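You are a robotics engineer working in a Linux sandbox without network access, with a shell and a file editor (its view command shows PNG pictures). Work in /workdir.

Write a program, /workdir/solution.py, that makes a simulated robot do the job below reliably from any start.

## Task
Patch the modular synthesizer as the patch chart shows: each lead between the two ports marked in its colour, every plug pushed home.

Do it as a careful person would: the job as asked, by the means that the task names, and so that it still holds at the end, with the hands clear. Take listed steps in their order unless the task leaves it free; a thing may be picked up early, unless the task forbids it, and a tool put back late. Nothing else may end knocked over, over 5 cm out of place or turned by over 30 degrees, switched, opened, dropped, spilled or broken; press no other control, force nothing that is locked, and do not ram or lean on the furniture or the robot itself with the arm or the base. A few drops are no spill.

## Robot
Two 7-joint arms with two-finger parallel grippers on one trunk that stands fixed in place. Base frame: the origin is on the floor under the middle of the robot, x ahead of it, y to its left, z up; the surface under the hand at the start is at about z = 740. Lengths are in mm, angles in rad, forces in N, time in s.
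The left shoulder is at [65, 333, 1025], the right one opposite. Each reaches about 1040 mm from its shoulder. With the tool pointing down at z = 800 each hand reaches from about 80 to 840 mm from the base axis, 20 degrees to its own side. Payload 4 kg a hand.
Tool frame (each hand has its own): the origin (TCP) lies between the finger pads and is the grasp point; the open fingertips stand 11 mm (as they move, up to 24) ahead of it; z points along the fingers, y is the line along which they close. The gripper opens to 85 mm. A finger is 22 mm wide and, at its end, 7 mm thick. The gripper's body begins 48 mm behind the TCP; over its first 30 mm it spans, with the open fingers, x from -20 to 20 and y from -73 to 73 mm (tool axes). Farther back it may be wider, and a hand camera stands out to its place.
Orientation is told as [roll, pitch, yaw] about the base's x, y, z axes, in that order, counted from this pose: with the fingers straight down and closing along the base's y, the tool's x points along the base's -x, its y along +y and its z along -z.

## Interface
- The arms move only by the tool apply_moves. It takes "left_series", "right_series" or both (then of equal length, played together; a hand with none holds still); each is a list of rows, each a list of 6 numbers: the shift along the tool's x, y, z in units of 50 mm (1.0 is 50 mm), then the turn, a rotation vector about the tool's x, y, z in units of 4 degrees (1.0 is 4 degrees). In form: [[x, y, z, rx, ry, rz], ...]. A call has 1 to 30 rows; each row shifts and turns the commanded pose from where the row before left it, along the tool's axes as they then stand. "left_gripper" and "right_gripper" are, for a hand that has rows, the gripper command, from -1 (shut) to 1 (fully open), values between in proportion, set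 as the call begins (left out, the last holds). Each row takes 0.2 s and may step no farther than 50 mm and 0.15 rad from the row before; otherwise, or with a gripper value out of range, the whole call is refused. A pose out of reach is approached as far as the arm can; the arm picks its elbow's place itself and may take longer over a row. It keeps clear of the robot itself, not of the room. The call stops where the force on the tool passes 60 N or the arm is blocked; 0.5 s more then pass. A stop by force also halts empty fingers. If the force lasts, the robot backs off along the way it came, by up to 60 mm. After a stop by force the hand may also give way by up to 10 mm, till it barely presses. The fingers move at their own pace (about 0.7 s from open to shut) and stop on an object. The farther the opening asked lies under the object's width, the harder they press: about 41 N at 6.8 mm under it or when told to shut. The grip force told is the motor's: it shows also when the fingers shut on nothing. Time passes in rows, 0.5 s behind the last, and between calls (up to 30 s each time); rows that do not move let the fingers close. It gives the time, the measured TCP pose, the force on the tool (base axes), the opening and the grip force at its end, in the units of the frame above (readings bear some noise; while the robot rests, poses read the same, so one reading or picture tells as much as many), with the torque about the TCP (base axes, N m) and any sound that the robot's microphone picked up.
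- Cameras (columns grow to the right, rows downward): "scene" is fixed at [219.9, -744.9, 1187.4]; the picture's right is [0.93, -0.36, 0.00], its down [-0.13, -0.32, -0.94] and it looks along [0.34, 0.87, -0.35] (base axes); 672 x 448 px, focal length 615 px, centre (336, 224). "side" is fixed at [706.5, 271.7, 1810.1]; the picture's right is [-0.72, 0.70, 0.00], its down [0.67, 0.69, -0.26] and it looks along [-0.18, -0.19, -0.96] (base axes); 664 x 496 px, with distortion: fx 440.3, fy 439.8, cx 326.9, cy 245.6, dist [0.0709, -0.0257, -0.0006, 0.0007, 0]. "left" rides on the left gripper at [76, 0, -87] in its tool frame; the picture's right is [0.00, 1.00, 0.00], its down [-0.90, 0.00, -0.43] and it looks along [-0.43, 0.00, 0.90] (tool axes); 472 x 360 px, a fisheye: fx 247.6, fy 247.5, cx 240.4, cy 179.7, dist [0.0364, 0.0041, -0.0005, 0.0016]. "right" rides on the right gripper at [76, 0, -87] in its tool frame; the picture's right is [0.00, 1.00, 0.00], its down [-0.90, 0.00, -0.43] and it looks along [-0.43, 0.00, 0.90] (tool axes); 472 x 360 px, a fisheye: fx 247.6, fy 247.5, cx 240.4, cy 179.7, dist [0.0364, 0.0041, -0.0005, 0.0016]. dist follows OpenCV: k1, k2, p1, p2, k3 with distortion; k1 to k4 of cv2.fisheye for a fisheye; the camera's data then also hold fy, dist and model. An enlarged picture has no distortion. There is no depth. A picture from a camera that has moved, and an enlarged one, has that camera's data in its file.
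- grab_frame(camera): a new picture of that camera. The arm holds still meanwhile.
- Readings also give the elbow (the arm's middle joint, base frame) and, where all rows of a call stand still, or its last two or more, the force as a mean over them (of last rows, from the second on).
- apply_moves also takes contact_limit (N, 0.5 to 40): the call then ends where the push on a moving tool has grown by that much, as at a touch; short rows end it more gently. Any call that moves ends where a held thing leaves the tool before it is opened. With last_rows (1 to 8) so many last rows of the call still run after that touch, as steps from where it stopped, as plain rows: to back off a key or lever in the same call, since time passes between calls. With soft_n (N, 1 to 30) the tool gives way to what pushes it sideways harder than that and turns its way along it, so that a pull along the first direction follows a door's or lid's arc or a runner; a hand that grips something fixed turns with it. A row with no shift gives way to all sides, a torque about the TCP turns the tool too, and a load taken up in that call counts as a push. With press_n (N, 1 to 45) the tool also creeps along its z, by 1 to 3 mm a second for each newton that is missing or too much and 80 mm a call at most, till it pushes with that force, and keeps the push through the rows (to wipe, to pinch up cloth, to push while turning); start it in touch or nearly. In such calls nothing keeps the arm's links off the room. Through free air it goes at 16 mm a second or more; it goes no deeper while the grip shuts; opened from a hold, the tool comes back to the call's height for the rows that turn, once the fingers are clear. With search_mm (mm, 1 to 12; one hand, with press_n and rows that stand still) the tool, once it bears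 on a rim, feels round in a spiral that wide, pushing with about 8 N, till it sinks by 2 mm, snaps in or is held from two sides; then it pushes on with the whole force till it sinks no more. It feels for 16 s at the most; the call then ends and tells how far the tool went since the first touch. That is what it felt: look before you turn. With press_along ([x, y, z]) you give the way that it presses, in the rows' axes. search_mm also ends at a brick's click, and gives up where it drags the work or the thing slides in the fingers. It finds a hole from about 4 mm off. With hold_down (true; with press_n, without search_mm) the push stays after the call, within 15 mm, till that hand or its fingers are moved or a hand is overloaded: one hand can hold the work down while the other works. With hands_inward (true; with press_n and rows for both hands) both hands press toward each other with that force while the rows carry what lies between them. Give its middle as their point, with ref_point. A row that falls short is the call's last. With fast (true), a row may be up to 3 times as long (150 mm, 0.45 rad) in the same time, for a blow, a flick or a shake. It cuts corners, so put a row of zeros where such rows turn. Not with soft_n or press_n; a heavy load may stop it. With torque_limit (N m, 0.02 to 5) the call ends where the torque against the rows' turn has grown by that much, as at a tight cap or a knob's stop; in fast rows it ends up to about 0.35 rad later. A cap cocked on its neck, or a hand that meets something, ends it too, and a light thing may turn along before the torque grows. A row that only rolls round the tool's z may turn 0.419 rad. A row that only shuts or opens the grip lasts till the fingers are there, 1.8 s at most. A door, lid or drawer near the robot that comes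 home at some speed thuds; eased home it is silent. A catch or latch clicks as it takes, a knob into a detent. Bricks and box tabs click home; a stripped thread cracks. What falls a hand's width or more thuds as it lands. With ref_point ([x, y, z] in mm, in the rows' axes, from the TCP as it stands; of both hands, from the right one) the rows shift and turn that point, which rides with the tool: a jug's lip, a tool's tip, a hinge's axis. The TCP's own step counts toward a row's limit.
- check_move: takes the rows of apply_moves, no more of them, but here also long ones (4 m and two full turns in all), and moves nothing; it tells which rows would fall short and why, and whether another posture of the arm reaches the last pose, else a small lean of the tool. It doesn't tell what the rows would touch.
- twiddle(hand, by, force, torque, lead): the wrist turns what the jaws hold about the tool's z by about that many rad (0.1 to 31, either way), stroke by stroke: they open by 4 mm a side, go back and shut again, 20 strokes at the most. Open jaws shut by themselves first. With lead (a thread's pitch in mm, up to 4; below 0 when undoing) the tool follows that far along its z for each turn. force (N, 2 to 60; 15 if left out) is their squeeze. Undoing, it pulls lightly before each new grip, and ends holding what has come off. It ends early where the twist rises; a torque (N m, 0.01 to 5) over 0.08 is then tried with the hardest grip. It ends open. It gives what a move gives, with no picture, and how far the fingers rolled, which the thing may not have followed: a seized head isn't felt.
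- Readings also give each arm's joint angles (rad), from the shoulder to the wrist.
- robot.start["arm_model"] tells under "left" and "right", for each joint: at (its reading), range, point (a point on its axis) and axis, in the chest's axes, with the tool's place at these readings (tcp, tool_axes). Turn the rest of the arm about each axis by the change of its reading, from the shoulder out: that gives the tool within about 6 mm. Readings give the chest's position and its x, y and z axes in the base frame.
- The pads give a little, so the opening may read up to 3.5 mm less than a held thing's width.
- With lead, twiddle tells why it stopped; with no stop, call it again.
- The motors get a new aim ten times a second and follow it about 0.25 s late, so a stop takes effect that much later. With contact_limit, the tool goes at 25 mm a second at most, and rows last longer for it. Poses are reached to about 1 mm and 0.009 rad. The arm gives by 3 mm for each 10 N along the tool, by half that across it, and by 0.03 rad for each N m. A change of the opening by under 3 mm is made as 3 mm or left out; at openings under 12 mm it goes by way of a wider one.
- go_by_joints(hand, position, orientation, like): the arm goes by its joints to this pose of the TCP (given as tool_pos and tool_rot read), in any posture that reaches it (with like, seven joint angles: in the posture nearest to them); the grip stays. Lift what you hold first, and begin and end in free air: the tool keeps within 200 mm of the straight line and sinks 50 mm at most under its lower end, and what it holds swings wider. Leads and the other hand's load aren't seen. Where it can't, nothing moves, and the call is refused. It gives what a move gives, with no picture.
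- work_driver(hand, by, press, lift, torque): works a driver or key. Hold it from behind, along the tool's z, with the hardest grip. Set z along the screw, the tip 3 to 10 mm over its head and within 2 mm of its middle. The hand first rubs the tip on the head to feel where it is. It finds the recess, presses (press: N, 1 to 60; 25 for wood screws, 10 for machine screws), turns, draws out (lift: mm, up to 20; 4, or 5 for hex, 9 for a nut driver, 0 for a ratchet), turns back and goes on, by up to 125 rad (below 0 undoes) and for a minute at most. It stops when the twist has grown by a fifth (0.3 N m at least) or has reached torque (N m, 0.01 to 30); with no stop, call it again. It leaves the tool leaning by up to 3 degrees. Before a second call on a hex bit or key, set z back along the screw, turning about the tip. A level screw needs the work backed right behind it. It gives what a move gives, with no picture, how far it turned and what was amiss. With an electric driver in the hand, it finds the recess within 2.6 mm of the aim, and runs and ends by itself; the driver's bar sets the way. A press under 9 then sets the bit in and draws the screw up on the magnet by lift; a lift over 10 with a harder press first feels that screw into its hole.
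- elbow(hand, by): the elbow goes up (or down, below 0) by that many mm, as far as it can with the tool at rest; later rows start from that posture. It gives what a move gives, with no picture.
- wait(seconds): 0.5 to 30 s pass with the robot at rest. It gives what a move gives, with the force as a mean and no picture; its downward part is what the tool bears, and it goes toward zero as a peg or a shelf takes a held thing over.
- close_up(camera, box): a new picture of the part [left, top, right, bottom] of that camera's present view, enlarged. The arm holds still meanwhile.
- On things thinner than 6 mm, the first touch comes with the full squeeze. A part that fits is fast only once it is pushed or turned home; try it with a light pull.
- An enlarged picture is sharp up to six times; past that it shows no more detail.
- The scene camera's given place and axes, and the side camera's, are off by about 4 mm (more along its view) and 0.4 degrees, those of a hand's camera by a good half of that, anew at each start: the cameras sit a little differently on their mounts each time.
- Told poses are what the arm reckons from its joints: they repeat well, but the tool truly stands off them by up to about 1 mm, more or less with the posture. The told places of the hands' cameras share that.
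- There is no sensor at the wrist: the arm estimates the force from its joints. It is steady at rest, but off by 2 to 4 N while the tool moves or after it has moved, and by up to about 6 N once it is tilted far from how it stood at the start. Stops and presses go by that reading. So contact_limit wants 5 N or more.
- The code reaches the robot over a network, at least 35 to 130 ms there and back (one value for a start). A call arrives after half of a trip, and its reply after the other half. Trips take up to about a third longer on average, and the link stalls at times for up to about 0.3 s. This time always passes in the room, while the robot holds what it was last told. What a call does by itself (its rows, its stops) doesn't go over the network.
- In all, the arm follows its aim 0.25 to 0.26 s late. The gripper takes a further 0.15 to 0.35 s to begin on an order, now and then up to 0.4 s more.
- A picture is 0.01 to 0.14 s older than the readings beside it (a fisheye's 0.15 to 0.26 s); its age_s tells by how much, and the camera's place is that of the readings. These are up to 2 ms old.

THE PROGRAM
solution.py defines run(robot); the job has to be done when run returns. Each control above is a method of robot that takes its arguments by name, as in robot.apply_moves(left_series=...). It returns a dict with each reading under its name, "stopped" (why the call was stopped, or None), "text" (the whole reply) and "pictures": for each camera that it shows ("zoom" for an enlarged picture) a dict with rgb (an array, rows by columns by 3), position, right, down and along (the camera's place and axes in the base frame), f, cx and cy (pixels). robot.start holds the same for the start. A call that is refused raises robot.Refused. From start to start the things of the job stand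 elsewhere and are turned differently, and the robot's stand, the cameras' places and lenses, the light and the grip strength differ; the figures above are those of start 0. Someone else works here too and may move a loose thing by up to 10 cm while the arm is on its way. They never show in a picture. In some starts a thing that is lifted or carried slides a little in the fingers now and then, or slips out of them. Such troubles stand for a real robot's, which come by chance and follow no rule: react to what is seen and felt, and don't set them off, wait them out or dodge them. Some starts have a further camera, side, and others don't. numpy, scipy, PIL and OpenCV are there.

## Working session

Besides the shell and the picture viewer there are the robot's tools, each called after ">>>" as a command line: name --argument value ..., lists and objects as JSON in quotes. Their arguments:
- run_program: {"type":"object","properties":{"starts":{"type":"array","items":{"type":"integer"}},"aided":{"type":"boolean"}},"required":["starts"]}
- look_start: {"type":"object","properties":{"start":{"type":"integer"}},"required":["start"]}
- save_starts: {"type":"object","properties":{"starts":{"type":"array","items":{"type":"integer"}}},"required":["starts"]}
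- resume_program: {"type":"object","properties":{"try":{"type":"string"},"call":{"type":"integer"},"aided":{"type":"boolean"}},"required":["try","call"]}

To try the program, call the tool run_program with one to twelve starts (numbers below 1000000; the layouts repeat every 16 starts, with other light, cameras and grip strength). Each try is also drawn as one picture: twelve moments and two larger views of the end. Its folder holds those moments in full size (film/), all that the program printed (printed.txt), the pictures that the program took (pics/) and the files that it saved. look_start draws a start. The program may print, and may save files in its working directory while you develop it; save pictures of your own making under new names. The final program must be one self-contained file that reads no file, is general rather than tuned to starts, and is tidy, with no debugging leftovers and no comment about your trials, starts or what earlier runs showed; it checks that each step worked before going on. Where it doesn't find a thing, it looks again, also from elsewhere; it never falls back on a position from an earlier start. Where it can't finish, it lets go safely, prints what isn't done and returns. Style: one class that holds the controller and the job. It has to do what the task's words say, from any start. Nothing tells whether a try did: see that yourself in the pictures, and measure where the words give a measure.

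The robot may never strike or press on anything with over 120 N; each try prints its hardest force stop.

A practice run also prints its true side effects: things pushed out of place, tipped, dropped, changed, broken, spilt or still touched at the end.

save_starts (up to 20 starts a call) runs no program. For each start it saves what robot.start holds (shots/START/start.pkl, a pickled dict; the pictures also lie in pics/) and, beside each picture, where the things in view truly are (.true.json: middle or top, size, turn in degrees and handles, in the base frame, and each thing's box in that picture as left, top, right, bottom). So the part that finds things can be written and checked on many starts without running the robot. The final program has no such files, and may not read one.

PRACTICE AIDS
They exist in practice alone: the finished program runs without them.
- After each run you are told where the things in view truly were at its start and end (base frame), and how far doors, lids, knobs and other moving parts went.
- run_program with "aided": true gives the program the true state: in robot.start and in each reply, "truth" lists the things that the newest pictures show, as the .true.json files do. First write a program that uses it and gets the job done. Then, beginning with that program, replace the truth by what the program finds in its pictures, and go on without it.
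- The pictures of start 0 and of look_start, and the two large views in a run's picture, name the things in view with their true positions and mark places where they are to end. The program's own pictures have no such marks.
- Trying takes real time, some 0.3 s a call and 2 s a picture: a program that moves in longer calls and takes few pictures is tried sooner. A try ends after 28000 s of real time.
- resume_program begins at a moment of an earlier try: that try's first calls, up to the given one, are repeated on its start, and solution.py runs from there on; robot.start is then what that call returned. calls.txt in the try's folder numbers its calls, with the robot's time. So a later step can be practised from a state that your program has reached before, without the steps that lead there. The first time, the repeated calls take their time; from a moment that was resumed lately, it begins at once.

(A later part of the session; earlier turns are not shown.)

View /workdir/tmp/m.png

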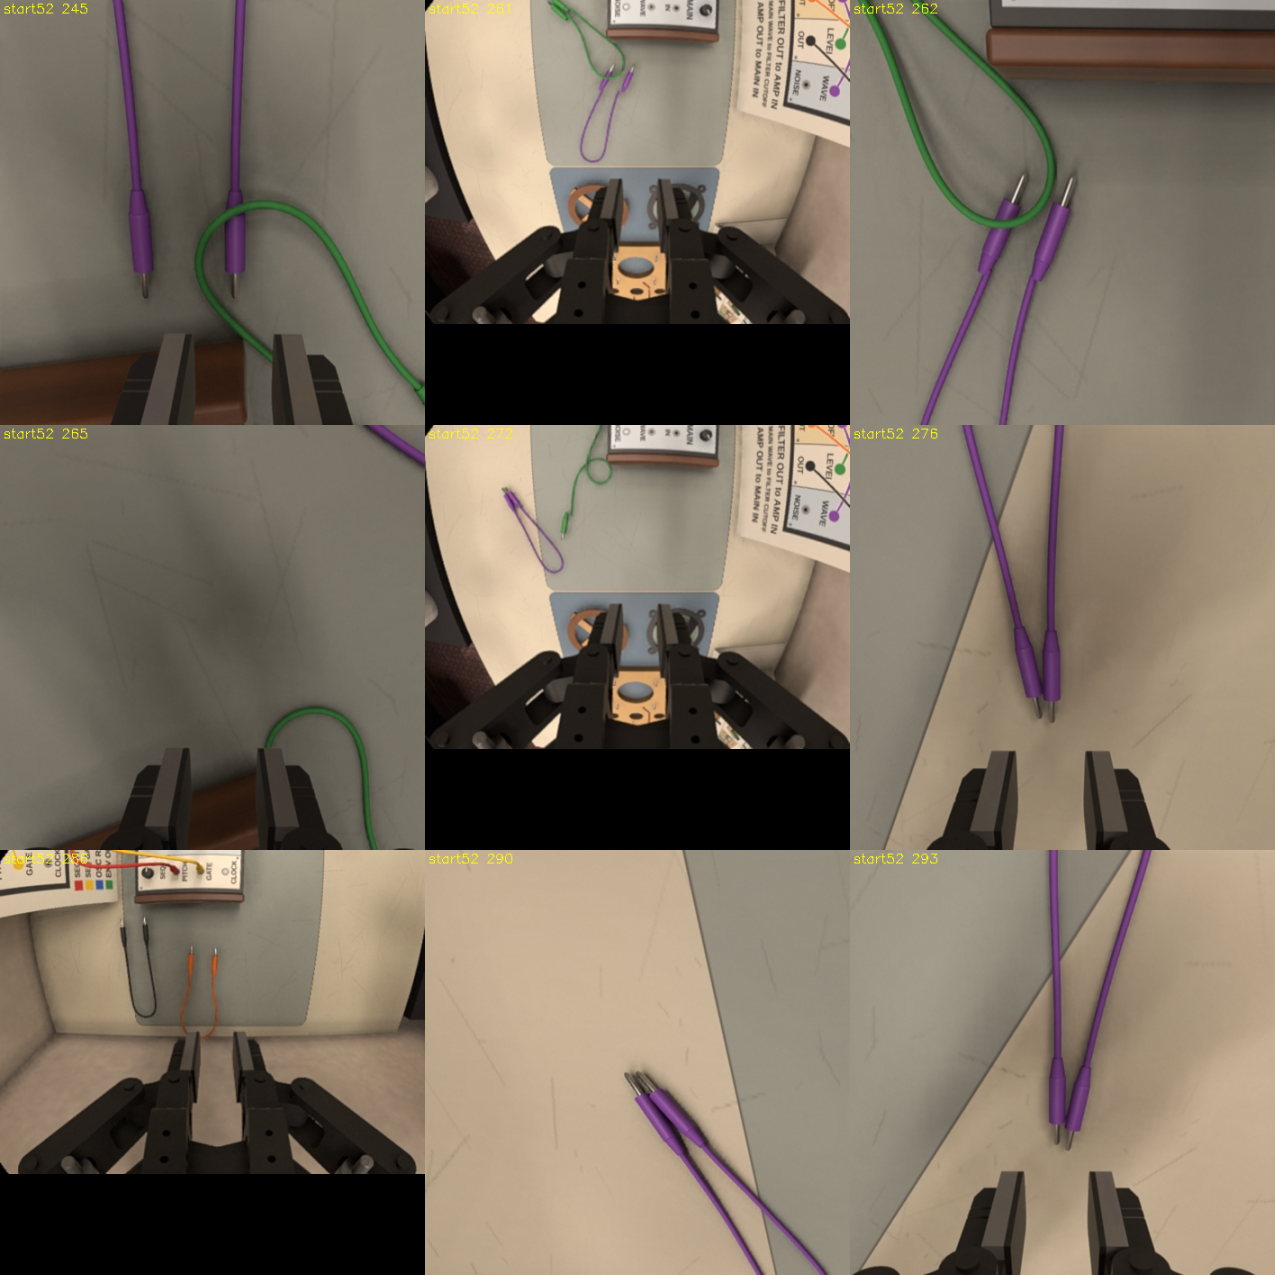

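```bash
cd /workdir && wc -l main.py dev.py && sed -n 1,420p main.py
```

```text
 1147 main.py
   71 dev.py
 1218 total
"""Patch a modular synthesizer as its chart shows.

A plug that lies on the table can only be taken from above, across its barrel, and cannot be pushed
home in that grip. So one hand lifts a lead by one plug, the other hand takes the plug that dangles,
tip down, and the first hand lets go and takes its own plug anew in the same way. Then each hand
finds its jack with its own camera and presses its plug home. Lengths are in mm, angles in degrees.
"""
import functools
import itertools
import math

import cv2
import numpy as np
from scipy.ndimage import map_coordinates
from scipy.optimize import least_squares
from scipy.spatial.transform import Rotation

UP = np.array([0.0, 0.0, 1.0])
SIDE = {"left": 1, "right": -1}
OTHER = {"left": "right", "right": "left"}
TOOL_AT_ZERO = np.diag([-1.0, 1.0, -1.0])

# Hue and its tolerance for each colour of lead; black is told by its darkness.
HUES = {"red": (-2, 12), "orange": (22, 11), "yellow": (47, 13), "green": (133, 35),
        "blue": (224, 22), "purple": (276, 26)}

# The panel, in its own axes: to the right, away from the robot, up. A jack is (column, row from the far side).
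JACKS = {(c, r): np.array([(c - 2.5) * 48, (1 - r) * 33, 0.0]) for c in range(6) for r in range(3)}
KNOBS = np.array([[(c - 2.5) * 48, 73.0, 18.0] for c in range(6)])
FIELD = (-144.0, 144.0, -53.5, 87.5)
CASE = (-161.0, 161.0, -59.5, 93.5)
TABLE_GUESS, PANEL_HEIGHT = 740.0, 49.3
MAP_SCALE = 0.6

# A plug's place is the middle of its barrel, its axis points to the tip.
BARREL_RADIUS, PIN, SEATED = 4.5, 14.0, 12.8
SLOPE = 36.0
PLUG_IN_TOOL = np.array([-6.2, 0.0, 20.4])
PIN_IN_TOOL = PLUG_IN_TOOL + 20 * np.array([-math.cos(math.radians(SLOPE)), 0.0, math.sin(math.radians(SLOPE))])

# The gripper as boxes in the tool frame (low corner, high corner), and the arm's reach to its wrist.
GRIPPER = np.array([[[-11, -22, -14], [11, 22, 24]], [[-20, -42, -48], [20, 42, -14]],
                    [[-22, -66, -80], [22, 66, -48]], [[-54, -50, -170], [98, 50, -80]]], float)
WRIST_BACK, WRIST_NEAR, WRIST_FAR = 310.0, 262.0, 712.0

# How far left of the panel's middle the left wrist may go: a wall stands on that side.
ROOM_LEFT = 295.0

# Where a plug dangles while it changes hands: over the free table before the synthesizer.
HANDOVER = np.array([400.0, 0.0, 865.0])


def unit(v):
    v = np.asarray(v, float)
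    return v / np.linalg.norm(v, axis=-1, keepdims=True)


def heading(azimuth):
    return np.array([math.cos(math.radians(azimuth)), math.sin(math.radians(azimuth)), 0.0])


def turn(axis, angle):
    return Rotation.from_rotvec(unit(axis) * math.radians(angle)).as_matrix()


def pointing(azimuth, slope):
    """Tool axes for fingers that point this way and this far below level, with the camera on top."""
    s, c = math.sin(math.radians(slope)), math.cos(math.radians(slope))
    z, x = c * heading(azimuth) - s * UP, s * heading(azimuth) + c * UP
    return np.column_stack([x, np.cross(z, x), z])


def from_above(axis):
    """Tool axes to take a lying plug across its barrel, with the camera over the cable."""
    return pointing(math.degrees(math.atan2(-axis[1], -axis[0])), 90)


def between(start, end, fraction):
    """The pose (place, axes) at this fraction of the straight way from one pose to another."""
    rotation = Rotation.from_matrix(start[1].T @ end[1]).as_rotvec()
    return start[0] + fraction * np.subtract(end[0], start[0]), start[1] @ cv2.Rodrigues(rotation * fraction)[0]


def apart(one, other):
    """The distance and the angle between two poses."""
    return np.linalg.norm(np.subtract(one[0], other[0])), math.degrees(Rotation.from_matrix(one[1].T @ other[1]).magnitude())


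def around(place, reach):
    """The corners of a box that reaches this far to either side of a place."""
    return place + np.array(list(itertools.product((-1, 1), repeat=3))) * reach


def gripper_gap(points):
    """How far points of the tool frame lie outside the gripper; below 0 they are inside it."""
    beyond = np.maximum(GRIPPER[:, 0] - points[..., None, :], points[..., None, :] - GRIPPER[:, 1])
    return (np.linalg.norm(np.maximum(beyond, 0), axis=-1) + np.minimum(beyond.max(-1), 0)).min(-1)


def project(picture, points):
    """The pixels (column, row) at which a picture shows points of the base frame."""
    d = np.asarray(points, float) - picture["position"]
    x, y, z = d @ picture["right"], d @ picture["down"], d @ picture["along"]
    if picture.get("model") == "fisheye":
        r = np.hypot(x, y) + 1e-9
        t = np.arctan2(r, z)
        gain = t * np.polyval([*picture["dist"][::-1], 1.0], t * t) / r
    else:
        gain = 1.0 / np.maximum(z, 1.0)
    return np.stack([picture["f"] * x * gain + picture["cx"],
                     picture.get("fy", picture["f"]) * y * gain + picture["cy"]], -1)


def sample(image, pixels):
    return map_coordinates(image, [pixels[..., 1], pixels[..., 0]], order=1, cval=0.0)


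def plane_grid(origin, axes, extent, scale):
    """Points of a plane, laid out as a picture of it from above."""
    u, v = np.meshgrid(np.arange(extent[0], extent[1] + 1e-6, scale), np.arange(extent[3], extent[2] - 1e-6, -scale))
    return origin + u[..., None] * axes[:, 0] + v[..., None] * axes[:, 1]


def rectify(picture, grid):
    pixels = project(picture, grid).astype(np.float32)
    return cv2.remap(picture["rgb"], pixels[..., 0], pixels[..., 1], cv2.INTER_LINEAR).astype(np.float32)


def balanced_hsv(rgb):
    """Hue, saturation and value, with the picture's colour cast taken out."""
    rgb = cv2.GaussianBlur(rgb.astype(np.float32), (0, 0), 0.7) + 1
    grey = rgb.mean(2, keepdims=True)
    cast = np.median((rgb / grey)[grey[..., 0] >= np.percentile(grey, 40)], axis=0)
    return cv2.split(cv2.cvtColor((rgb / cast).astype(np.float32), cv2.COLOR_RGB2HSV))


def surround(image, size):
    """The brightness that would be there without the dark marks narrower than size pixels."""
    return cv2.morphologyEx(image, cv2.MORPH_CLOSE, np.ones((int(size) | 1,) * 2, np.uint8)) + 1


def peak(scores):
    """The highest score and its place (column, row), to a fraction of a pixel."""
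    _, best, _, (x, y) = cv2.minMaxLoc(scores)
    place = np.array([x, y], float)
    for k, (line, i) in enumerate(((scores[y], x), (scores[:, x], y))):
        if 0 < i < len(line) - 1:
            place[k] += 0.5 * (line[i + 1] - line[i - 1]) / (2 * line[i] - line[i - 1] - line[i + 1] + 1e-12)
    return best, place


class Patcher:
    """The robot's controller and the job. A step that goes wrong raises RuntimeError and is tried anew."""

    def __init__(self, robot):
        self.robot = robot
        self.state = robot.start
        self.arms = robot.start["arm_model"]
        self.chest = np.array(robot.start["chest position"], float)
        self.lens = {hand: (robot.start["pictures"][hand], self.pose(hand)) for hand in SIDE}
        self.camera_shift = {hand: np.zeros(3) for hand in SIDE}
        self.hold = {hand: None for hand in SIDE}
        self.way_out = {hand: [] for hand in SIDE}
        self.panel = self.panel_map = self.table = None
        self.sighted = {}
        self.missed = []
        self.laid_down = 0
        self.seated = {}
        self.failures = 0
        self.random = np.random.default_rng(0)

    # ------------------------------------------------------------------ arms

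    def pose(self, hand):
        axes = Rotation.from_euler("xyz", self.state[hand + "_tool_rot"]).as_matrix() @ TOOL_AT_ZERO
        return np.array(self.state[hand + "_tool_pos"], float), axes

    def call(self, control, **arguments):
        """Use a control, keep its readings, and notice a plug that has left the fingers."""
        try:
            self.state = reply = getattr(self.robot, control)(**arguments)
        except self.robot.Refused as refusal:
            raise RuntimeError(f"{control} was refused: {refusal}") from None
        if reply["stopped"] and any(self.hold.values()):
            self.state = self.robot.wait(seconds=0.8)
        for hand in SIDE:
            if self.hold[hand] and self.state[hand + "_width"] < 1.5:
                self.hold[hand] = None
                raise RuntimeError(f"the plug slipped out of the {hand} hand")
            if self.hold[hand] == "upright" and not self.on_barrel(hand):
                self.hold[hand] = "askew"
                raise RuntimeError(f"the plug slid in the {hand} hand")
        return reply

    def on_barrel(self, hand):
        return 7.5 < self.state[hand + "_width"] < 10.5

    def shoulder(self, hand):
        return self.chest + self.arms[hand]["point"][1]

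    def wrist_offset(self, hand, place, axes):
        return place - WRIST_BACK * axes[:, 2] - self.shoulder(hand)

    def clear_of_shoulder(self, hand, place, axes):
        """The place, raised if the arm cannot fold far enough for it."""
        offset = self.wrist_offset(hand, place, axes)
        if np.linalg.norm(offset) >= WRIST_NEAR:
            return place
        return place + UP * (math.sqrt(WRIST_NEAR ** 2 - offset[:2] @ offset[:2]) - offset[2])

    def within_reach(self, hand, place, axes):
        """The tool axes, leant toward the shoulder as far as needed to reach the place."""
        hinge = np.cross(place - self.shoulder(hand), UP)
        for lean in range(0, 46, 2):
            leant = turn(hinge, lean) @ axes
            if np.linalg.norm(self.wrist_offset(hand, place, leant)) <= WRIST_FAR:
                break
        return leant

    def forward(self, hand, angles):
        """The tool's place and axes and each joint's point and axis at these joint angles."""
        arm = self.arms[hand]
        axes, shift, points, directions = np.eye(3), self.chest, [], []
        for point, axis, change in zip(np.array(arm["point"]), unit(arm["axis"]), angles - np.array(arm["at"])):
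            points.append(axes @ point + shift)
            directions.append(axes @ axis)
            axes = axes @ cv2.Rodrigues(axis * change)[0]
            shift = points[-1] - axes @ point
        return axes @ arm["tcp"] + shift, axes @ np.array(arm["tool_axes"]).T, np.array(points), np.array(directions)

    def posture(self, hand, place, axes, same_wrist):
        """Joint angles for a pose, with the elbow up and a little inward, and the wrist bent upward or as it is now."""
        swivel = np.interp(-axes[2, 2], [0.7, 0.95], [10, 25])
        angles = np.array([0.3, 0.6, 0.3, 1.8, 1.5, -0.8, 0.0])
        for _ in range(100):
            tool, tool_axes, points, directions = self.forward(hand, angles)
            line = unit(points[5] - points[1]) * SIDE[hand]
            up, elbow = unit(UP - line * line[2]), points[3] - points[1]
            error = np.r_[(place - tool) / 300, Rotation.from_matrix(axes @ tool_axes.T).as_rotvec(),
                          math.radians(swivel) - math.atan2(elbow @ np.cross(line, up), elbow @ up)]
            if abs(error).max() < 1e-3:
                break
            jacobian = np.vstack([np.cross(directions, tool - points).T / 300, directions.T,
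                                  np.r_[directions[:3] @ line, np.zeros(4)]])
            step = jacobian.T @ np.linalg.solve(jacobian @ jacobian.T + 1e-3 * np.eye(7), error)
            angles += step * min(1.0, 0.4 / abs(step).max())
        wrist = np.sign(self.state[hand + "_joint angles"][5]) if same_wrist else -1
        for middle, sign in ((1, 1), (5, wrist)):
            if angles[middle] * sign < 0:
                angles[middle - 1:middle + 2] += math.pi, -2 * angles[middle], math.pi
        return (angles + math.pi) % (2 * math.pi) - math.pi

    def swing(self, hand, place, axes, same_wrist=False):
        """Go to a pose by the joints, which also sets the arm's posture."""
        place = self.clear_of_shoulder(hand, np.asarray(place, float), axes)
        reply = self.call("go_by_joints", hand=hand, position=place.tolist(),
                          orientation=Rotation.from_matrix(axes @ TOOL_AT_ZERO).as_euler("xyz").tolist(),
                          like=self.posture(hand, place, axes, same_wrist).tolist())
        if reply["stopped"]:
            raise RuntimeError(f"the {hand} arm was stopped: {reply['stopped']}")

    def glide(self, targets):
        """Take one hand, or both by turns, along a straight way in short swings, so that no elbow strays."""
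        starts = {hand: self.pose(hand) for hand in targets}
        distance, angle = np.max([apart(starts[hand], targets[hand]) for hand in targets], axis=0)
        count = math.ceil(max(distance / (75 if len(targets) == 2 else 200), angle / 45))
        leeway = np.clip(0.1 * distance + 0.4 * angle, 6, 30)
        done = 0.0
        while max(distance, angle) > 2 and done < 0.999:
            for shorter in (1, 0.7, 0.5, 0.35, 0.25):
                fraction = min(1.0, done + shorter / count)
                poses = {hand: between(starts[hand], targets[hand], fraction) for hand in targets}
                if all(self.straying(hand, *pose) < leeway for hand, pose in poses.items()):
                    break
            for hand in sorted(poses, key=lambda each: -apart(poses[each], self.pose(OTHER[each]))[0]):
                self.swing(hand, *poses[hand], same_wrist=True)
            done = fraction

    def straying(self, hand, place, axes):
        """How far the tool would leave the straight line half way through a swing to this pose."""
        place = self.clear_of_shoulder(hand, place, axes)
        halfway = (self.posture(hand, place, axes, True) + self.state[hand + "_joint angles"]) / 2
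        return np.linalg.norm(self.forward(hand, halfway)[0] - (place + self.pose(hand)[0]) / 2)

    def rows(self, targets, step):
        """Rows that ease each hand along a straight way to its target, round the shoulder if need be."""
        def steps(hand, fractions):
            way = [between(self.pose(hand), targets[hand], fraction) for fraction in fractions]
            way[1:] = [(self.clear_of_shoulder(hand, place, axes), axes) for place, axes in way[1:]]
            return np.array([np.r_[a.T @ (q - p), np.degrees(Rotation.from_matrix(a.T @ b).as_rotvec())]
                             for (p, a), (q, b) in zip(way, way[1:])])

        count = 1
        while True:
            even = np.linspace(0, 1, count + 1)
            series = {hand: steps(hand, 0.5 * even + 0.25 * (1 - np.cos(math.pi * even))) for hand in targets}
            longest = max(max(np.linalg.norm(s[:, :3], axis=1).max() / step, np.linalg.norm(s[:, 3:], axis=1).max() / 8)
                          for s in series.values())
            if longest <= 1 or count > 80:
                return {hand: (s / [50, 50, 50, 4, 4, 4]).tolist() for hand, s in series.items()}
            count = max(count + 1, int(count * min(longest, 3)))

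    def move_together(self, targets, step=45.0, opening=None):
        """Move one or both hands by rows; where an arm falls short, it goes the rest of the way by its joints."""
        targets = {hand: (np.asarray(place, float), axes) for hand, (place, axes) in targets.items()}
        series = self.rows(targets, step)
        for first in range(0, len(next(iter(series.values()))), 29):
            arguments = {hand + "_series": rows[first:first + 29] + [[0.0] * 6] for hand, rows in series.items()}
            if opening is not None:
                arguments.update({hand + "_gripper": opening / 42.5 - 1 for hand in targets})
            stopped = self.call("apply_moves", **arguments)["stopped"]
            if stopped:
                raise RuntimeError(f"a move was stopped: {stopped}")
        for hand, (place, axes) in targets.items():
            distance, angle = apart(self.pose(hand), (self.clear_of_shoulder(hand, place, axes), axes))
            if distance > 12 or angle > 6:
                self.swing(hand, place, axes, same_wrist=True)

    def move(self, hand, place, axes=None, step=45.0, opening=None):
        self.move_together({hand: (place, self.pose(hand)[1] if axes is None else axes)}, step, opening)

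    def grip(self, hand, opening):
        """Open or shut the fingers, and wait till they are there or press on something."""
        self.hold[hand] = None
        self.call("apply_moves", **{hand + "_series": [[0.0] * 6], hand + "_gripper": opening / 42.5 - 1})
        if abs(self.state[hand + "_width"] - opening) > 3 and self.state[hand + "_grasp_force"] < 10:
            self.call("wait", seconds=0.8)

    def take(self, hand, hold, what):
        """Shut the fingers on a plug's barrel, or else open them again."""
        opening = self.state[hand + "_width"]
        self.grip(hand, 0)
        if not self.on_barrel(hand):
            self.grip(hand, max(opening, 20))
            raise RuntimeError(f"{what} was missed")
        self.hold[hand] = hold

    def touch_down(self, hand):
        """Lower a hand till it touches, and ease it off again."""
        axes = self.pose(hand)[1]
        for _ in range(4):
            before = self.pose(hand)[0][2]
            self.call("apply_moves", **{hand + "_series": [[*(axes.T @ UP * -1.5 / 50), 0, 0, 0]] * 12}, contact_limit=6)
            if self.pose(hand)[0][2] > before - 1:
                break
        self.move(hand, self.pose(hand)[0] + max(0.5, 2.2 - 12 * math.hypot(*axes[:2, 2])) * UP, axes)

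    def back_out(self, hand):
        """Leave the synthesizer or the table by the way that the hand came."""
        while self.way_out[hand]:
            self.move(hand, *self.way_out[hand].pop(), step=25)

    def points_down(self, hand):
        return self.pose(hand)[1][2, 2] < -0.85

    def parked(self, hand):
        """The pose of a hand that is out of the way: up and to its own side."""
        y = self.panel[0][1] + 215 if hand == "left" else -265.0
        return np.array([450.0, y, 1070.0]), pointing(-80 * SIDE[hand], 80)

    def wayside(self, hand, place):
        """A pose between a place and the parked one, so that the hand turns and tilts one after the other."""
        middle = (place + self.parked(hand)[0]) / 2
        room = (self.panel[0][1] + ROOM_LEFT - 25 - middle[1]) / 250 if hand == "left" else 1.0
        return middle, pointing(-SIDE[hand] * math.degrees(math.asin(np.clip(room, 0, 0.85))), SLOPE)

    def park(self, hand):
        self.back_out(hand)
        if self.pose(hand)[0][2] < 1030 and not self.points_down(hand):
            self.glide({hand: self.wayside(hand, self.pose(hand)[0])})
        if max(apart(self.pose(hand), self.parked(hand))) > 10:
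            self.swing(hand, *self.parked(hand))

    # --------------------------------------------------------------- cameras

    def look(self, hand, pixels=None, margin=10):
        """A picture from a hand's camera, enlarged on these pixels of its view if any are given."""
        if pixels is None:
            picture = self.robot.grab_frame(camera=hand)["pictures"][hand]
        else:
            size = np.array(self.lens[hand][0]["rgb"].shape[1::-1])
            low = np.clip(pixels.min(0) - margin, size * [0.1, 0.0], size * 0.9 - 70)
            high = np.clip(pixels.max(0) + margin, low + 70, size * 0.9)
            picture = self.robot.close_up(camera=hand, box=[int(v) for v in (*low, *high)])["pictures"]["zoom"]
        return {**picture, "position": picture["position"] + self.pose(hand)[1] @ self.camera_shift[hand]}

    def zoom(self, hand, points, margin=6):
        """A picture from a hand's camera, enlarged on these points."""
        (place, axes), (lens, (lens_place, lens_axes)) = self.pose(hand), self.lens[hand]
        return self.look(hand, project(lens, lens_place + (points - place) @ axes @ lens_axes.T), margin)

    def calibrate(self, hand):
        """Find how the camera sits on its mount, from the outline of the open fingertips."""
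        place, axes = self.pose(hand)
        half = self.state[hand + "_width"] / 2
        outline, outward = [], []
        for s in (-1, 1):
            for a, b, normal in (([8.1, s * (half + 1.5), 11.6], [8.1, s * (half + 5.5), 11.6], UP),
                                 ([6.1, s * half, 11.6], [-9.3, s * half, 11.6], [0, -s, 0]),
                                 ([-11.3, s * half, 8.6], [-11.3, s * half, -12], [0, -s, 0])):
                outline.append(place + np.linspace(a, b, 8) @ axes.T)
                outward.append(axes @ normal)
        outline = np.array(outline)
        picture = self.zoom(hand, outline.reshape(-1, 3), margin=16)
        grey = cv2.GaussianBlur(picture["rgb"].astype(np.float32).mean(2), (0, 0), 0.8)
        pixels = project(picture, outline)
        normals = unit(pixels[:, -1] - pixels[:, 0])[:, ::-1] * [-1, 1]
        normals *= np.sign(((project(picture, outline[:, 0] + outward) - pixels[:, 0]) * normals).sum(1))[:, None]
        shift = np.zeros(3)
        for reach in (26, 8):
            across = np.arange(-reach, reach, 0.25)
            probes = project(picture, outline - shift)[:, :, None] + across[:, None] * normals[:, None, None]
            steepest = np.gradient(sample(grey, probes), axis=2).argmax(2)
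            edges = np.take_along_axis(probes, steepest[..., None, None], 2)[:, :, 0]
            fit = least_squares(lambda x: ((project(picture, outline - x) - edges) * normals[:, None]).sum(2).ravel(),
                                shift, loss="cauchy", f_scale=reach / 8)
            shift = fit.x
        if np.mean(abs(fit.fun) < 2) < 0.75 or np.linalg.norm(shift) > 12:
            return False
        self.camera_shift[hand] += axes.T @ shift
```

```bash
cd /workdir && sed -n 420,800p main.py
```

```text
        self.camera_shift[hand] += axes.T @ shift
        return True

    # ------------------------------------------------------- panel and chart

    def on_panel(self, points, panel=None):
        origin, axes = panel or self.panel
        return origin + np.asarray(points, float) @ axes.T

    def in_panel(self, points):
        return (np.asarray(points, float) - self.panel[0]) @ self.panel[1]

    def panel_yaw(self):
        return math.degrees(math.atan2(self.panel[1][1, 1], self.panel[1][0, 1]))

    @staticmethod
    def corners(extent):
        return np.array([[u, v, 0.0] for u in extent[:2] for v in extent[2:]])

    @staticmethod
    def panel_sketch(scale):
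        """How the panel roughly looks: a light field with dark jacks, labels and knobs in a dark case."""
        u, v, _ = np.moveaxis(plane_grid(np.zeros(3), np.eye(3), CASE, scale), -1, 0)
        sketch = ((u > FIELD[0]) & (u < FIELD[1]) & (v > FIELD[2]) & (v < FIELD[3])).astype(np.float32)
        across = u % 48 - 24
        sketch[np.hypot(across, v - KNOBS[0, 1]) < 9] = 0
        sketch[(abs(across) < 13) & (abs(v - 51) < 4)] = 0.6
        for row in (-33, 0, 33):
            sketch[np.hypot(across, v - row) < 5] = 0.5
            sketch[(abs(across) < 11) & (abs(v - row + 11.5) < 3)] = 0.65
        return sketch

    def spot_panel(self, picture):
        """Where in a picture the panel roughly lies, or None."""
        sketch, extent, scale = self.panel_sketch(2.0), (-420, 420, -300, 300), 2.0
        middle = np.array([630.0, picture["position"][1], TABLE_GUESS + PANEL_HEIGHT])
        best, panel = 0.5, None
        for yaw in np.arange(-45, 46, 2.5):
            axes = np.column_stack([heading(yaw - 90), heading(yaw), UP])
            grid = plane_grid(middle, axes, extent, scale)
            view = np.log(rectify(picture, grid).mean(2) + 30)
            score, (x, y) = peak(cv2.matchTemplate(view, sketch, cv2.TM_CCOEFF_NORMED))
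            if score > best:
                best, panel = score, (grid[round(y), round(x)] - axes @ [CASE[0], CASE[3], 0], axes)
        return panel

    def fit_panel(self, picture, panel, marks, seen_at):
        """The panel's pose that shows its marks where they were seen, and how far off each one stays."""
        pixels = project(picture, self.on_panel(seen_at, panel))
        pixel_size = np.linalg.norm(panel[0] - picture["position"]) / picture["f"]

        def moved(x):
            return panel[0] + x[:3], cv2.Rodrigues(x[3:] / 100)[0] @ panel[1]

        def misfit(x):
            errors = (project(picture, self.on_panel(marks, moved(x))) - pixels) * pixel_size
            return np.r_[errors.ravel(), moved(x)[1][:2, 2] * 20]

        fit = least_squares(misfit, np.zeros(6), loss="soft_l1", f_scale=0.3)
        return moved(fit.x), np.hypot(*fit.fun[:-2].reshape(-1, 2).T)

    def fit_jacks(self, picture, panel):
        """The panel's pose from the rings of its empty jacks, or None."""
        scale, marks = 0.4, np.array(list(JACKS.values()))
        radius = np.hypot(*np.mgrid[-20:21, -20:21]) * scale
        for reach in (15, 6, 5):
            view = np.log(rectify(picture, plane_grid(*panel, CASE, scale)).mean(2) + 12)
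            rings = 0
            for ring in (2, 3, 4.2, 5.4):
                band = np.exp(-(radius - ring) ** 2 / 0.72)
                kernel = band * (radius - np.average(radius, weights=band))
                rings = rings + cv2.filter2D(view, -1, kernel / abs(kernel).sum()) ** 2
            seen_at = []
            for u, v, _ in marks:
                corner = np.round(np.array([u - CASE[0], CASE[3] - v]) / scale).astype(int) - reach
                x, y = corner + peak(rings[corner[1]:, corner[0]:][:2 * reach + 1, :2 * reach + 1])[1]
                seen_at.append([CASE[0] + x * scale, CASE[3] - y * scale, 0])
            panel, errors = self.fit_panel(picture, panel, marks, seen_at)
        return panel if np.sum(errors < 0.6) >= 15 else None

    @staticmethod
    def ink(picture, panel, margin):
        """The panel's print as seen from above, free of shadows and of coloured cables."""
        extent = np.array(CASE) + MAP_SCALE * margin * np.array([-1, 1, -1, 1])
        _, saturation, value = balanced_hsv(rectify(picture, plane_grid(*panel, extent, MAP_SCALE)))
        darkness = np.clip(1 - value / surround(value, 5 / MAP_SCALE), 0, 0.5) * (saturation < 0.42) * (value > 8)
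        return cv2.GaussianBlur(darkness, (0, 0), 1.0)

    def match_panel(self, picture, panel, reach):
        """The panel's pose from its labels, as far as they show between the cables, or None."""
        labels = [jack + [0, -10, 0] for jack in JACKS.values()] + [[u, 51, 0] for u in KNOBS[:, 0]]
        wide, high = 34, 14
        for margin in (int(reach / MAP_SCALE), 7):
            view = self.ink(picture, panel, margin)
            marks, scores = [], []
            for u, v, _ in labels:
                x, y = round((u - CASE[0]) / MAP_SCALE), round((CASE[3] - v) / MAP_SCALE)
                window = view[y - high:y + high + 1 + 2 * margin, x - wide:x + wide + 1 + 2 * margin]
                patch = self.panel_map[y - high:y + high + 1, x - wide:x + wide + 1]
                scores.append(cv2.matchTemplate(window + 0.01 * self.random.random(window.shape, np.float32),
                                                patch, cv2.TM_CCOEFF_NORMED))
                marks.append([u, v, 0.0])
            votes = sum(cv2.dilate(np.maximum(s, 0) ** 3, np.ones((5, 5))) for s in scores)
            low = np.maximum(np.round(peak(votes)[1]).astype(int) - 7, 0)
            peaks = [peak(s[low[1]:low[1] + 15, low[0]:low[0] + 15]) for s in scores]
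            good = np.array([score > 0.6 for score, _ in peaks])
            if good.sum() < 5:
                return None
            shifts = np.array([[*((low + place - margin) * MAP_SCALE * [1, -1]), 0] for _, place in peaks])
            panel, errors = self.fit_panel(picture, panel, np.array(marks)[good], (marks + shifts)[good])
        return panel if np.sum(errors < 0.6) >= max(5, 0.6 * len(errors)) else None

    def chart_diagrams(self, picture):
        """Every framed drawing of the panel in a picture: its corners and a straightened view."""
        value = picture["rgb"].astype(np.float32).max(2)
        dark = value < 0.6 * surround(cv2.GaussianBlur(value, (0, 0), 1), 21)
        outlines, family = cv2.findContours(dark.astype(np.uint8), cv2.RETR_CCOMP, cv2.CHAIN_APPROX_SIMPLE)
        holes = {}
        for outline, links in zip(outlines, family[0] if outlines else []):
            if links[3] >= 0 and cv2.contourArea(outline) > 300:
                holes.setdefault(links[3], []).append(outline)
        size = plane_grid(np.zeros(3), np.eye(3), CASE, 0.5).shape[1::-1]
        field = (self.corners(FIELD)[[1, 3, 2, 0], :2] - [CASE[0], CASE[3]]) * [2, -2]
        for parts in holes.values():
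            hull = cv2.convexHull(np.vstack(parts))
            quad = cv2.approxPolyDP(hull, 0.03 * cv2.arcLength(hull, True), True)[:, 0].astype(np.float32)
            if len(quad) == 4 and cv2.contourArea(quad) > 4000:
                quad = quad[np.argsort(np.arctan2(*(quad - quad.mean(0)).T[::-1]))]
                mapping = cv2.getPerspectiveTransform(quad, field.astype(np.float32))
                yield quad, cv2.warpPerspective(picture["rgb"], mapping, size)

    @staticmethod
    def chart_marks(view):
        """The pair of jacks that a straightened diagram marks in each colour, or None if it is unclear."""
        hue, saturation, value = balanced_hsv(view)
        grid = plane_grid(np.zeros(3), np.eye(3), CASE, 0.5)
        marks = {}
        for jack, place in JACKS.items():
            radius = np.linalg.norm(grid - place, axis=2)
            dot, paper = (radius > 2.5) & (radius < 4.2), (radius > 8) & (radius < 16)
            if np.median(saturation[dot]) > 0.35:
                tint = np.degrees(np.angle(np.exp(1j * np.radians(hue[dot])).mean()))
                colour = min(HUES, key=lambda name: abs((tint - HUES[name][0] + 180) % 360 - 180))
                marks.setdefault(colour, []).append(jack)
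            elif np.median(value[dot]) < 0.45 * np.median(value[paper]):
                marks.setdefault("black", []).append(jack)
        return marks if marks and all(len(pair) == 2 for pair in marks.values()) else None

    # ----------------------------------------------------------------- plugs

    @staticmethod
    def colour_map(picture, colour, near):
        """How much each pixel looks like a lead of this colour that is about at the point near."""
        if "hsv" not in picture:
            picture["hsv"] = balanced_hsv(picture["rgb"])
        hue, saturation, value = picture["hsv"]
        pixels_per_mm = picture["f"] / np.linalg.norm(near - picture["position"])
        if colour == "black":
            value = value / surround(value, 24 * pixels_per_mm)
            likeness = np.clip((0.82 - value) / 0.3, 0, 1) * np.clip((0.2 - saturation * value) / 0.08, 0, 1)
        else:
            off = ((hue - HUES[colour][0] + 180) % 360 - 180) / HUES[colour][1]
            tint = saturation * np.exp(-off ** 4)
            purest = cv2.dilate(cv2.blur(tint, (2, 2)), np.ones((int(10 * pixels_per_mm) | 1,) * 2))
            likeness = np.clip((tint / np.maximum(purest, 0.45) - 0.3) / 0.45, 0, 1)
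        return cv2.GaussianBlur(likeness.astype(np.float32), (0, 0), 0.6 * pixels_per_mm)

    @staticmethod
    def plug_scores(views, places, axes):
        """How well plugs at these poses fit the views (picture, colour map): 1 at best."""
        probes = [(t, s * o, 0, w) for s in (-1, 1) for t in (-10, -6, -2, 2, 6, 10) for o, w in ((3.5, 1), (5.6, -1))]
        probes += [(t, s * o, rim, w) for s in (-1, 1) for t, o, rim, w in (
            (11, 2.8, 3.3, 1.5), (13.3, 3.0, 3.3, -1.5), (-16, 2.2, 0, 0.7), (-17, 4.8, 0, -0.7),
            (-22, 0.8, 0, 0.7), (-22, 3.8, 0, -0.7), (-29, 0, 0, 0.7), (33, 0, 0, -0.7))]
        along, across, rim, weight = np.array(probes).T
        total = 0
        for picture, likeness in views:
            sight = unit(places - picture["position"])
            sideways = unit(np.cross(axes, sight))
            edge = np.cross(sideways, axes) * -np.sign((sight * axes).sum(1))[:, None]
            points = (places[:, None] + along[:, None] * axes[:, None] + across[:, None] * sideways[:, None]
                      + rim[:, None] * edge[:, None])
            total = total + sample(likeness, project(picture, points)) @ weight
        return total / len(views) / weight[weight > 0].sum()

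    def refine_plug(self, views, place, axis, free):
        """The best-fitting plug pose near this one; free masks the base axes along which it may change."""
        for spread in (2.0, 1.3, 0.9, 0.6, 0.4, 0.25, 0.15, 0.1):
            places = place + spread * self.random.normal(size=(250, 3)) * free
            axes = unit(axis + spread * 0.06 * self.random.normal(size=(250, 3)) * free)
            best = np.argsort(-self.plug_scores(views, places, axes))[:8]
            place, axis = places[best].mean(0), unit(axes[best].mean(0))
        return self.plug_scores(views, place[None], axis[None])[0], place, axis

    def best_plugs(self, views, places, axes, free, count):
        """Up to count distinct plugs, from every pairing of these places and axes, the best first."""
        places = places[np.all([sample(m, project(p, places)) > 0.55 for p, m in views], axis=0)]
        places = places[self.random.permutation(len(places))[:6000]]
        if not len(places):
            return []
        scores = np.array([self.plug_scores(views, places, np.tile(axis, (len(places), 1))) for axis in axes])
        found = []
        for _ in range(count + 3):
            k, i = np.unravel_index(scores.argmax(), scores.shape)
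            if scores[k, i] < 0.25:
                break
            found.append(self.refine_plug(views, places[i], axes[k], free))
            scores[:, np.linalg.norm(places - places[i], axis=1) < 12] = 0
        plugs = []
        for plug in sorted(found, key=lambda f: -f[0]):
            if all(np.linalg.norm(plug[1] - other[1]) > 14 for other in plugs):
                plugs.append(plug)
        return plugs[:count]

    @staticmethod
    def cable_score(picture, likeness, place, axis, steps):
        """How clearly a thin cable runs on over the table from a lying plug: 1 at best."""
        ends, bearings, totals = (place - 25 * axis)[None], np.arctan2([-axis[1]], [-axis[0]]), np.zeros(1)
        for _ in range(steps):
            bearings = (bearings[:, None] + np.radians([-20, -8, 0, 8, 20])).ravel()
            ahead = np.column_stack([np.cos(bearings), np.sin(bearings), 0 * bearings])
            ends = np.repeat(ends, 5, axis=0) + 5 * ahead
            on, *beside = (sample(likeness, project(picture, ends + s * np.cross(ahead, UP))) for s in (0, -5, 5))
            totals = np.repeat(totals, 5) + on - np.maximum(*beside)
            keep = np.argsort(-totals)[:80]
            ends, bearings, totals = ends[keep], bearings[keep], totals[keep]
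        return totals[0] / steps

    def lying_plugs(self, picture, colour, middle, reach):
        """The plugs of this colour that lie on the table within reach of the point middle, the clearest first."""
        middle = np.r_[middle[:2], self.table + BARREL_RADIUS]
        places = plane_grid(middle, np.eye(3), (-reach, reach, -reach, reach), 2.0).reshape(-1, 3)
        sights = places - picture["position"]
        u, v, _ = self.in_panel(places + sights * PANEL_HEIGHT / sights[:, 2:]).T
        beside_case = (abs(u) > CASE[1] + 4) | (v < CASE[2] - 4) | (v > CASE[3] + 4)
        above_fingers = sights @ picture["down"] < 0.15 * sights @ picture["along"]
        view = picture, self.colour_map(picture, colour, middle)
        plugs = self.best_plugs([view], places[beside_case & above_fingers],
                                [heading(a) for a in range(0, 360, 10)], np.array([1, 1, 0]), 4)
        least, steps = (0.45, 20) if picture.get("model") == "fisheye" else (0.54, 7)
        return [plug for plug in plugs if plug[0] > least and self.cable_score(*view, *plug[1:], steps) > 0.3][:2]

    # ---------------------------------------------------------------- survey

    def unfold(self):
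        """Bring both arms into their working posture and find how their cameras sit."""
        down = pointing(180, 90)
        self.move_together({"left": ([450, 300, 1080], down), "right": ([450, -150, 1080], down)})
        for hand in ("right", "left"):
            for x, y in ((380, 150), (350, 110), (410, 200)):
                self.swing(hand, [x, SIDE[hand] * y, 980], pointing(-80 * SIDE[hand], 45))
                if self.calibrate(hand):
                    break

    def find_panel(self):
        """Measure the panel and keep a map of its print."""
        self.swing("right", [400, -260, 1050], pointing(80, 80))
        for x, y in ((480, 210), (480, 40), (540, 270), (420, 130)):
            self.glide({"left": ([x, y, 1000], pointing(-35, 50))})
            rough = self.spot_panel(self.look("left"))
            if rough:
                self.glide({"left": (rough[0] + [-105, 65, 195], pointing(-30, 56))})
                rough = self.spot_panel(self.look("left"))
            if rough:
                picture = self.zoom("left", self.on_panel(self.corners(CASE), rough))
                self.panel = self.fit_jacks(picture, rough)
                if self.panel:
                    self.panel_map = self.ink(picture, self.panel, 0)
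                    self.table = self.panel[0][2] - PANEL_HEIGHT
                    return
        raise RuntimeError("the synthesizer was not found")

    def read_chart(self):
        """The pair of jacks for each colour, as two looks at the chart agree on it."""
        readings = []
        for x, y, azimuth in ((-40, 130, -28), (-20, 100, -24), (-60, 120, -35), (-30, 40, -15), (-30, -20, -5)):
            self.glide({"left": (self.panel[0] + [x, y, 220], pointing(azimuth, 28))})
            for quad, _ in self.chart_diagrams(self.look("left")):
                for _, view in self.chart_diagrams(self.look("left", quad)):
                    marks = self.chart_marks(view)
                    if marks and marks in readings:
                        return marks
                    readings.append(marks)
        raise RuntimeError("the chart could not be read")

    def look_for(self, colours):
        """Look down on the table from one place after another till these leads are sighted."""
        x, y, _ = self.panel[0]
        lookouts = [("left", x - 20, y + 255, -90), ("right", x - 20, y - 265, 90), ("left", 400, 130, -90),
                    ("right", 400, -120, 90), ("left", x + 80, y + 240, 90), ("right", x + 60, y - 280, -90),
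                    ("left", 420, y + 240, 90), ("right", 400, 0, -90)]
        for hand in SIDE:
            self.park(hand)
        for hand, x, y, azimuth in lookouts:
            self.park(OTHER[hand])
            place = np.array([x, y, 1020.0])
            self.swing(hand, place, self.within_reach(hand, place, pointing(azimuth, 90)))
            picture = self.look(hand)
            for colour in [colour for colour in colours if colour not in self.sighted]:
                for _, place, _ in self.lying_plugs(picture, colour, self.pose(hand)[0], 290):
                    plugs = self.lying_plugs(self.zoom(hand, around(place, [80, 80, 0])), colour, place, 60)
                    if plugs and plugs[0][0] > 0.62:
                        self.sighted[colour] = plugs
                        break
            if all(colour in self.sighted for colour in colours):
                return

    # -------------------------------------------------------------- planning

    def at_jack(self, jack, azimuth, back=0.0, up=0.0):
        """The tool's pose with its plug home in a jack, or this far behind and above that."""
        bearing = self.panel_yaw() + azimuth
        axes = pointing(bearing, SLOPE)
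        return self.on_panel(JACKS[jack]) + (SEATED + up) * UP - back * heading(bearing) - axes @ PLUG_IN_TOOL, axes

    @staticmethod
    @functools.lru_cache(maxsize=None)
    def crowding(jack, azimuth, other):
        """How much a hand that comes to a jack from this side meets the plug in another one, or the knobs."""
        axes, heights = pointing(90 + azimuth, SLOPE), np.arange(10.0, 130.0, 10.0)
        points, weights = (KNOBS, 1.0) if other is None else (JACKS[other] + heights[:, None] * UP, (30 / (heights + 10)) ** 2)
        way = [JACKS[jack] + (SEATED + up) * UP - back * heading(90 + azimuth) for back, up in ((0, 0), (0, 22), (30, 40), (70, 75))]
        gaps = np.min([gripper_gap((points - plug) @ axes + PLUG_IN_TOOL) for plug in way], axis=0)
        return float(np.sum(weights * np.maximum(0, 14 - gaps) ** 2))

    def approaches(self, hand, jack, leading):
        """The sides from which a hand may come to a jack, each with how awkward it is for the arm."""
        costs = {}
        for inward in range(-15, 41, 5) if leading else range(-40, 101, 5):
            azimuth = -SIDE[hand] * inward
            wrist = self.wrist_offset(hand, *self.at_jack(jack, azimuth))
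            outward = SIDE[hand] * (wrist + self.shoulder(hand) - self.panel[0])[1]
            costs[azimuth] = (0.02 * (inward - 10) ** 2 + 3 * max(0, WRIST_NEAR + 10 - np.linalg.norm(wrist)) ** 2
                              + max(0, np.linalg.norm(wrist) - WRIST_FAR) ** 2
                              + (max(0, outward - ROOM_LEFT) ** 2 if hand == "left" else 0))
        return costs

    def best_approach(self, costs, jack, taken):
        """The least cost of coming to a jack past the plugs in the taken ones, and the side for it."""
        return min((cost + sum(self.crowding(jack, azimuth, other) for other in [None, *taken]), azimuth)
                   for azimuth, cost in costs.items())

    def plan_order(self, chart):
        """The order of the leads in which the seated plugs are least in the way of the later ones."""
        sides = {jack: self.approaches(hand, jack, hand == "left")
                 for pair in chart.values() for hand, jack in zip(SIDE, pair)}

        @functools.lru_cache(maxsize=None)
        def rest(done):
            taken, plans = [jack for colour in done for jack in chart[colour]], []
            for colour in sorted(set(chart) - done):
                first, second = chart[colour]
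                cost, order = rest(done | {colour})
                plans.append((cost + self.best_approach(sides[first], first, taken)[0]
                              + self.best_approach(sides[second], second, taken + [first])[0], [colour] + order))
            return min(plans, default=(0.0, []))

        return rest(frozenset())[1]

    # ---------------------------------------------------------- taking a lead

    def grasp_pose(self, hand, place, axis):
        axes = self.within_reach(hand, place + 21.5 * UP, from_above(axis))
        return place - 21.5 * axes[:, 2], axes

    def grasp_cost(self, hand, picture, place, axis):
        """How awkward a lying plug is to take: cables under the fingers, the case nearby, a long reach, a miss there."""
        across = np.cross(axis, UP)
        probes = np.array([place + t * axis + s * o * across
                           for t in range(-12, 13, 2) for o in range(8, 20, 2) for s in (-1, 1)])
        clutter = np.max([sample(self.colour_map(picture, colour, place), project(picture, probes))
                          for colour in [*HUES, "black"]], axis=0).mean()
        tool, axes = self.grasp_pose(hand, place, axis)
        tops = np.array([*KNOBS, *(JACKS[jack] + 35 * UP for jack in self.seated)])
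        solid = np.vstack([plane_grid(*self.panel, CASE, 5.0).reshape(-1, 3), self.on_panel(tops)])
        gap = gripper_gap((solid - tool) @ axes).min()
        misses = sum(np.linalg.norm(place - missed) < 15 for missed in self.missed)
        return 10 * clutter + max(0, 14 - gap) ** 2 / 30 + 25 * (1 + axes[2, 2]) + tool[0] / 1000 + 8 * misses

    def hover_over_plug(self, colour):
        """Bring a hand over the handier plug of a lying lead and measure that plug."""
```

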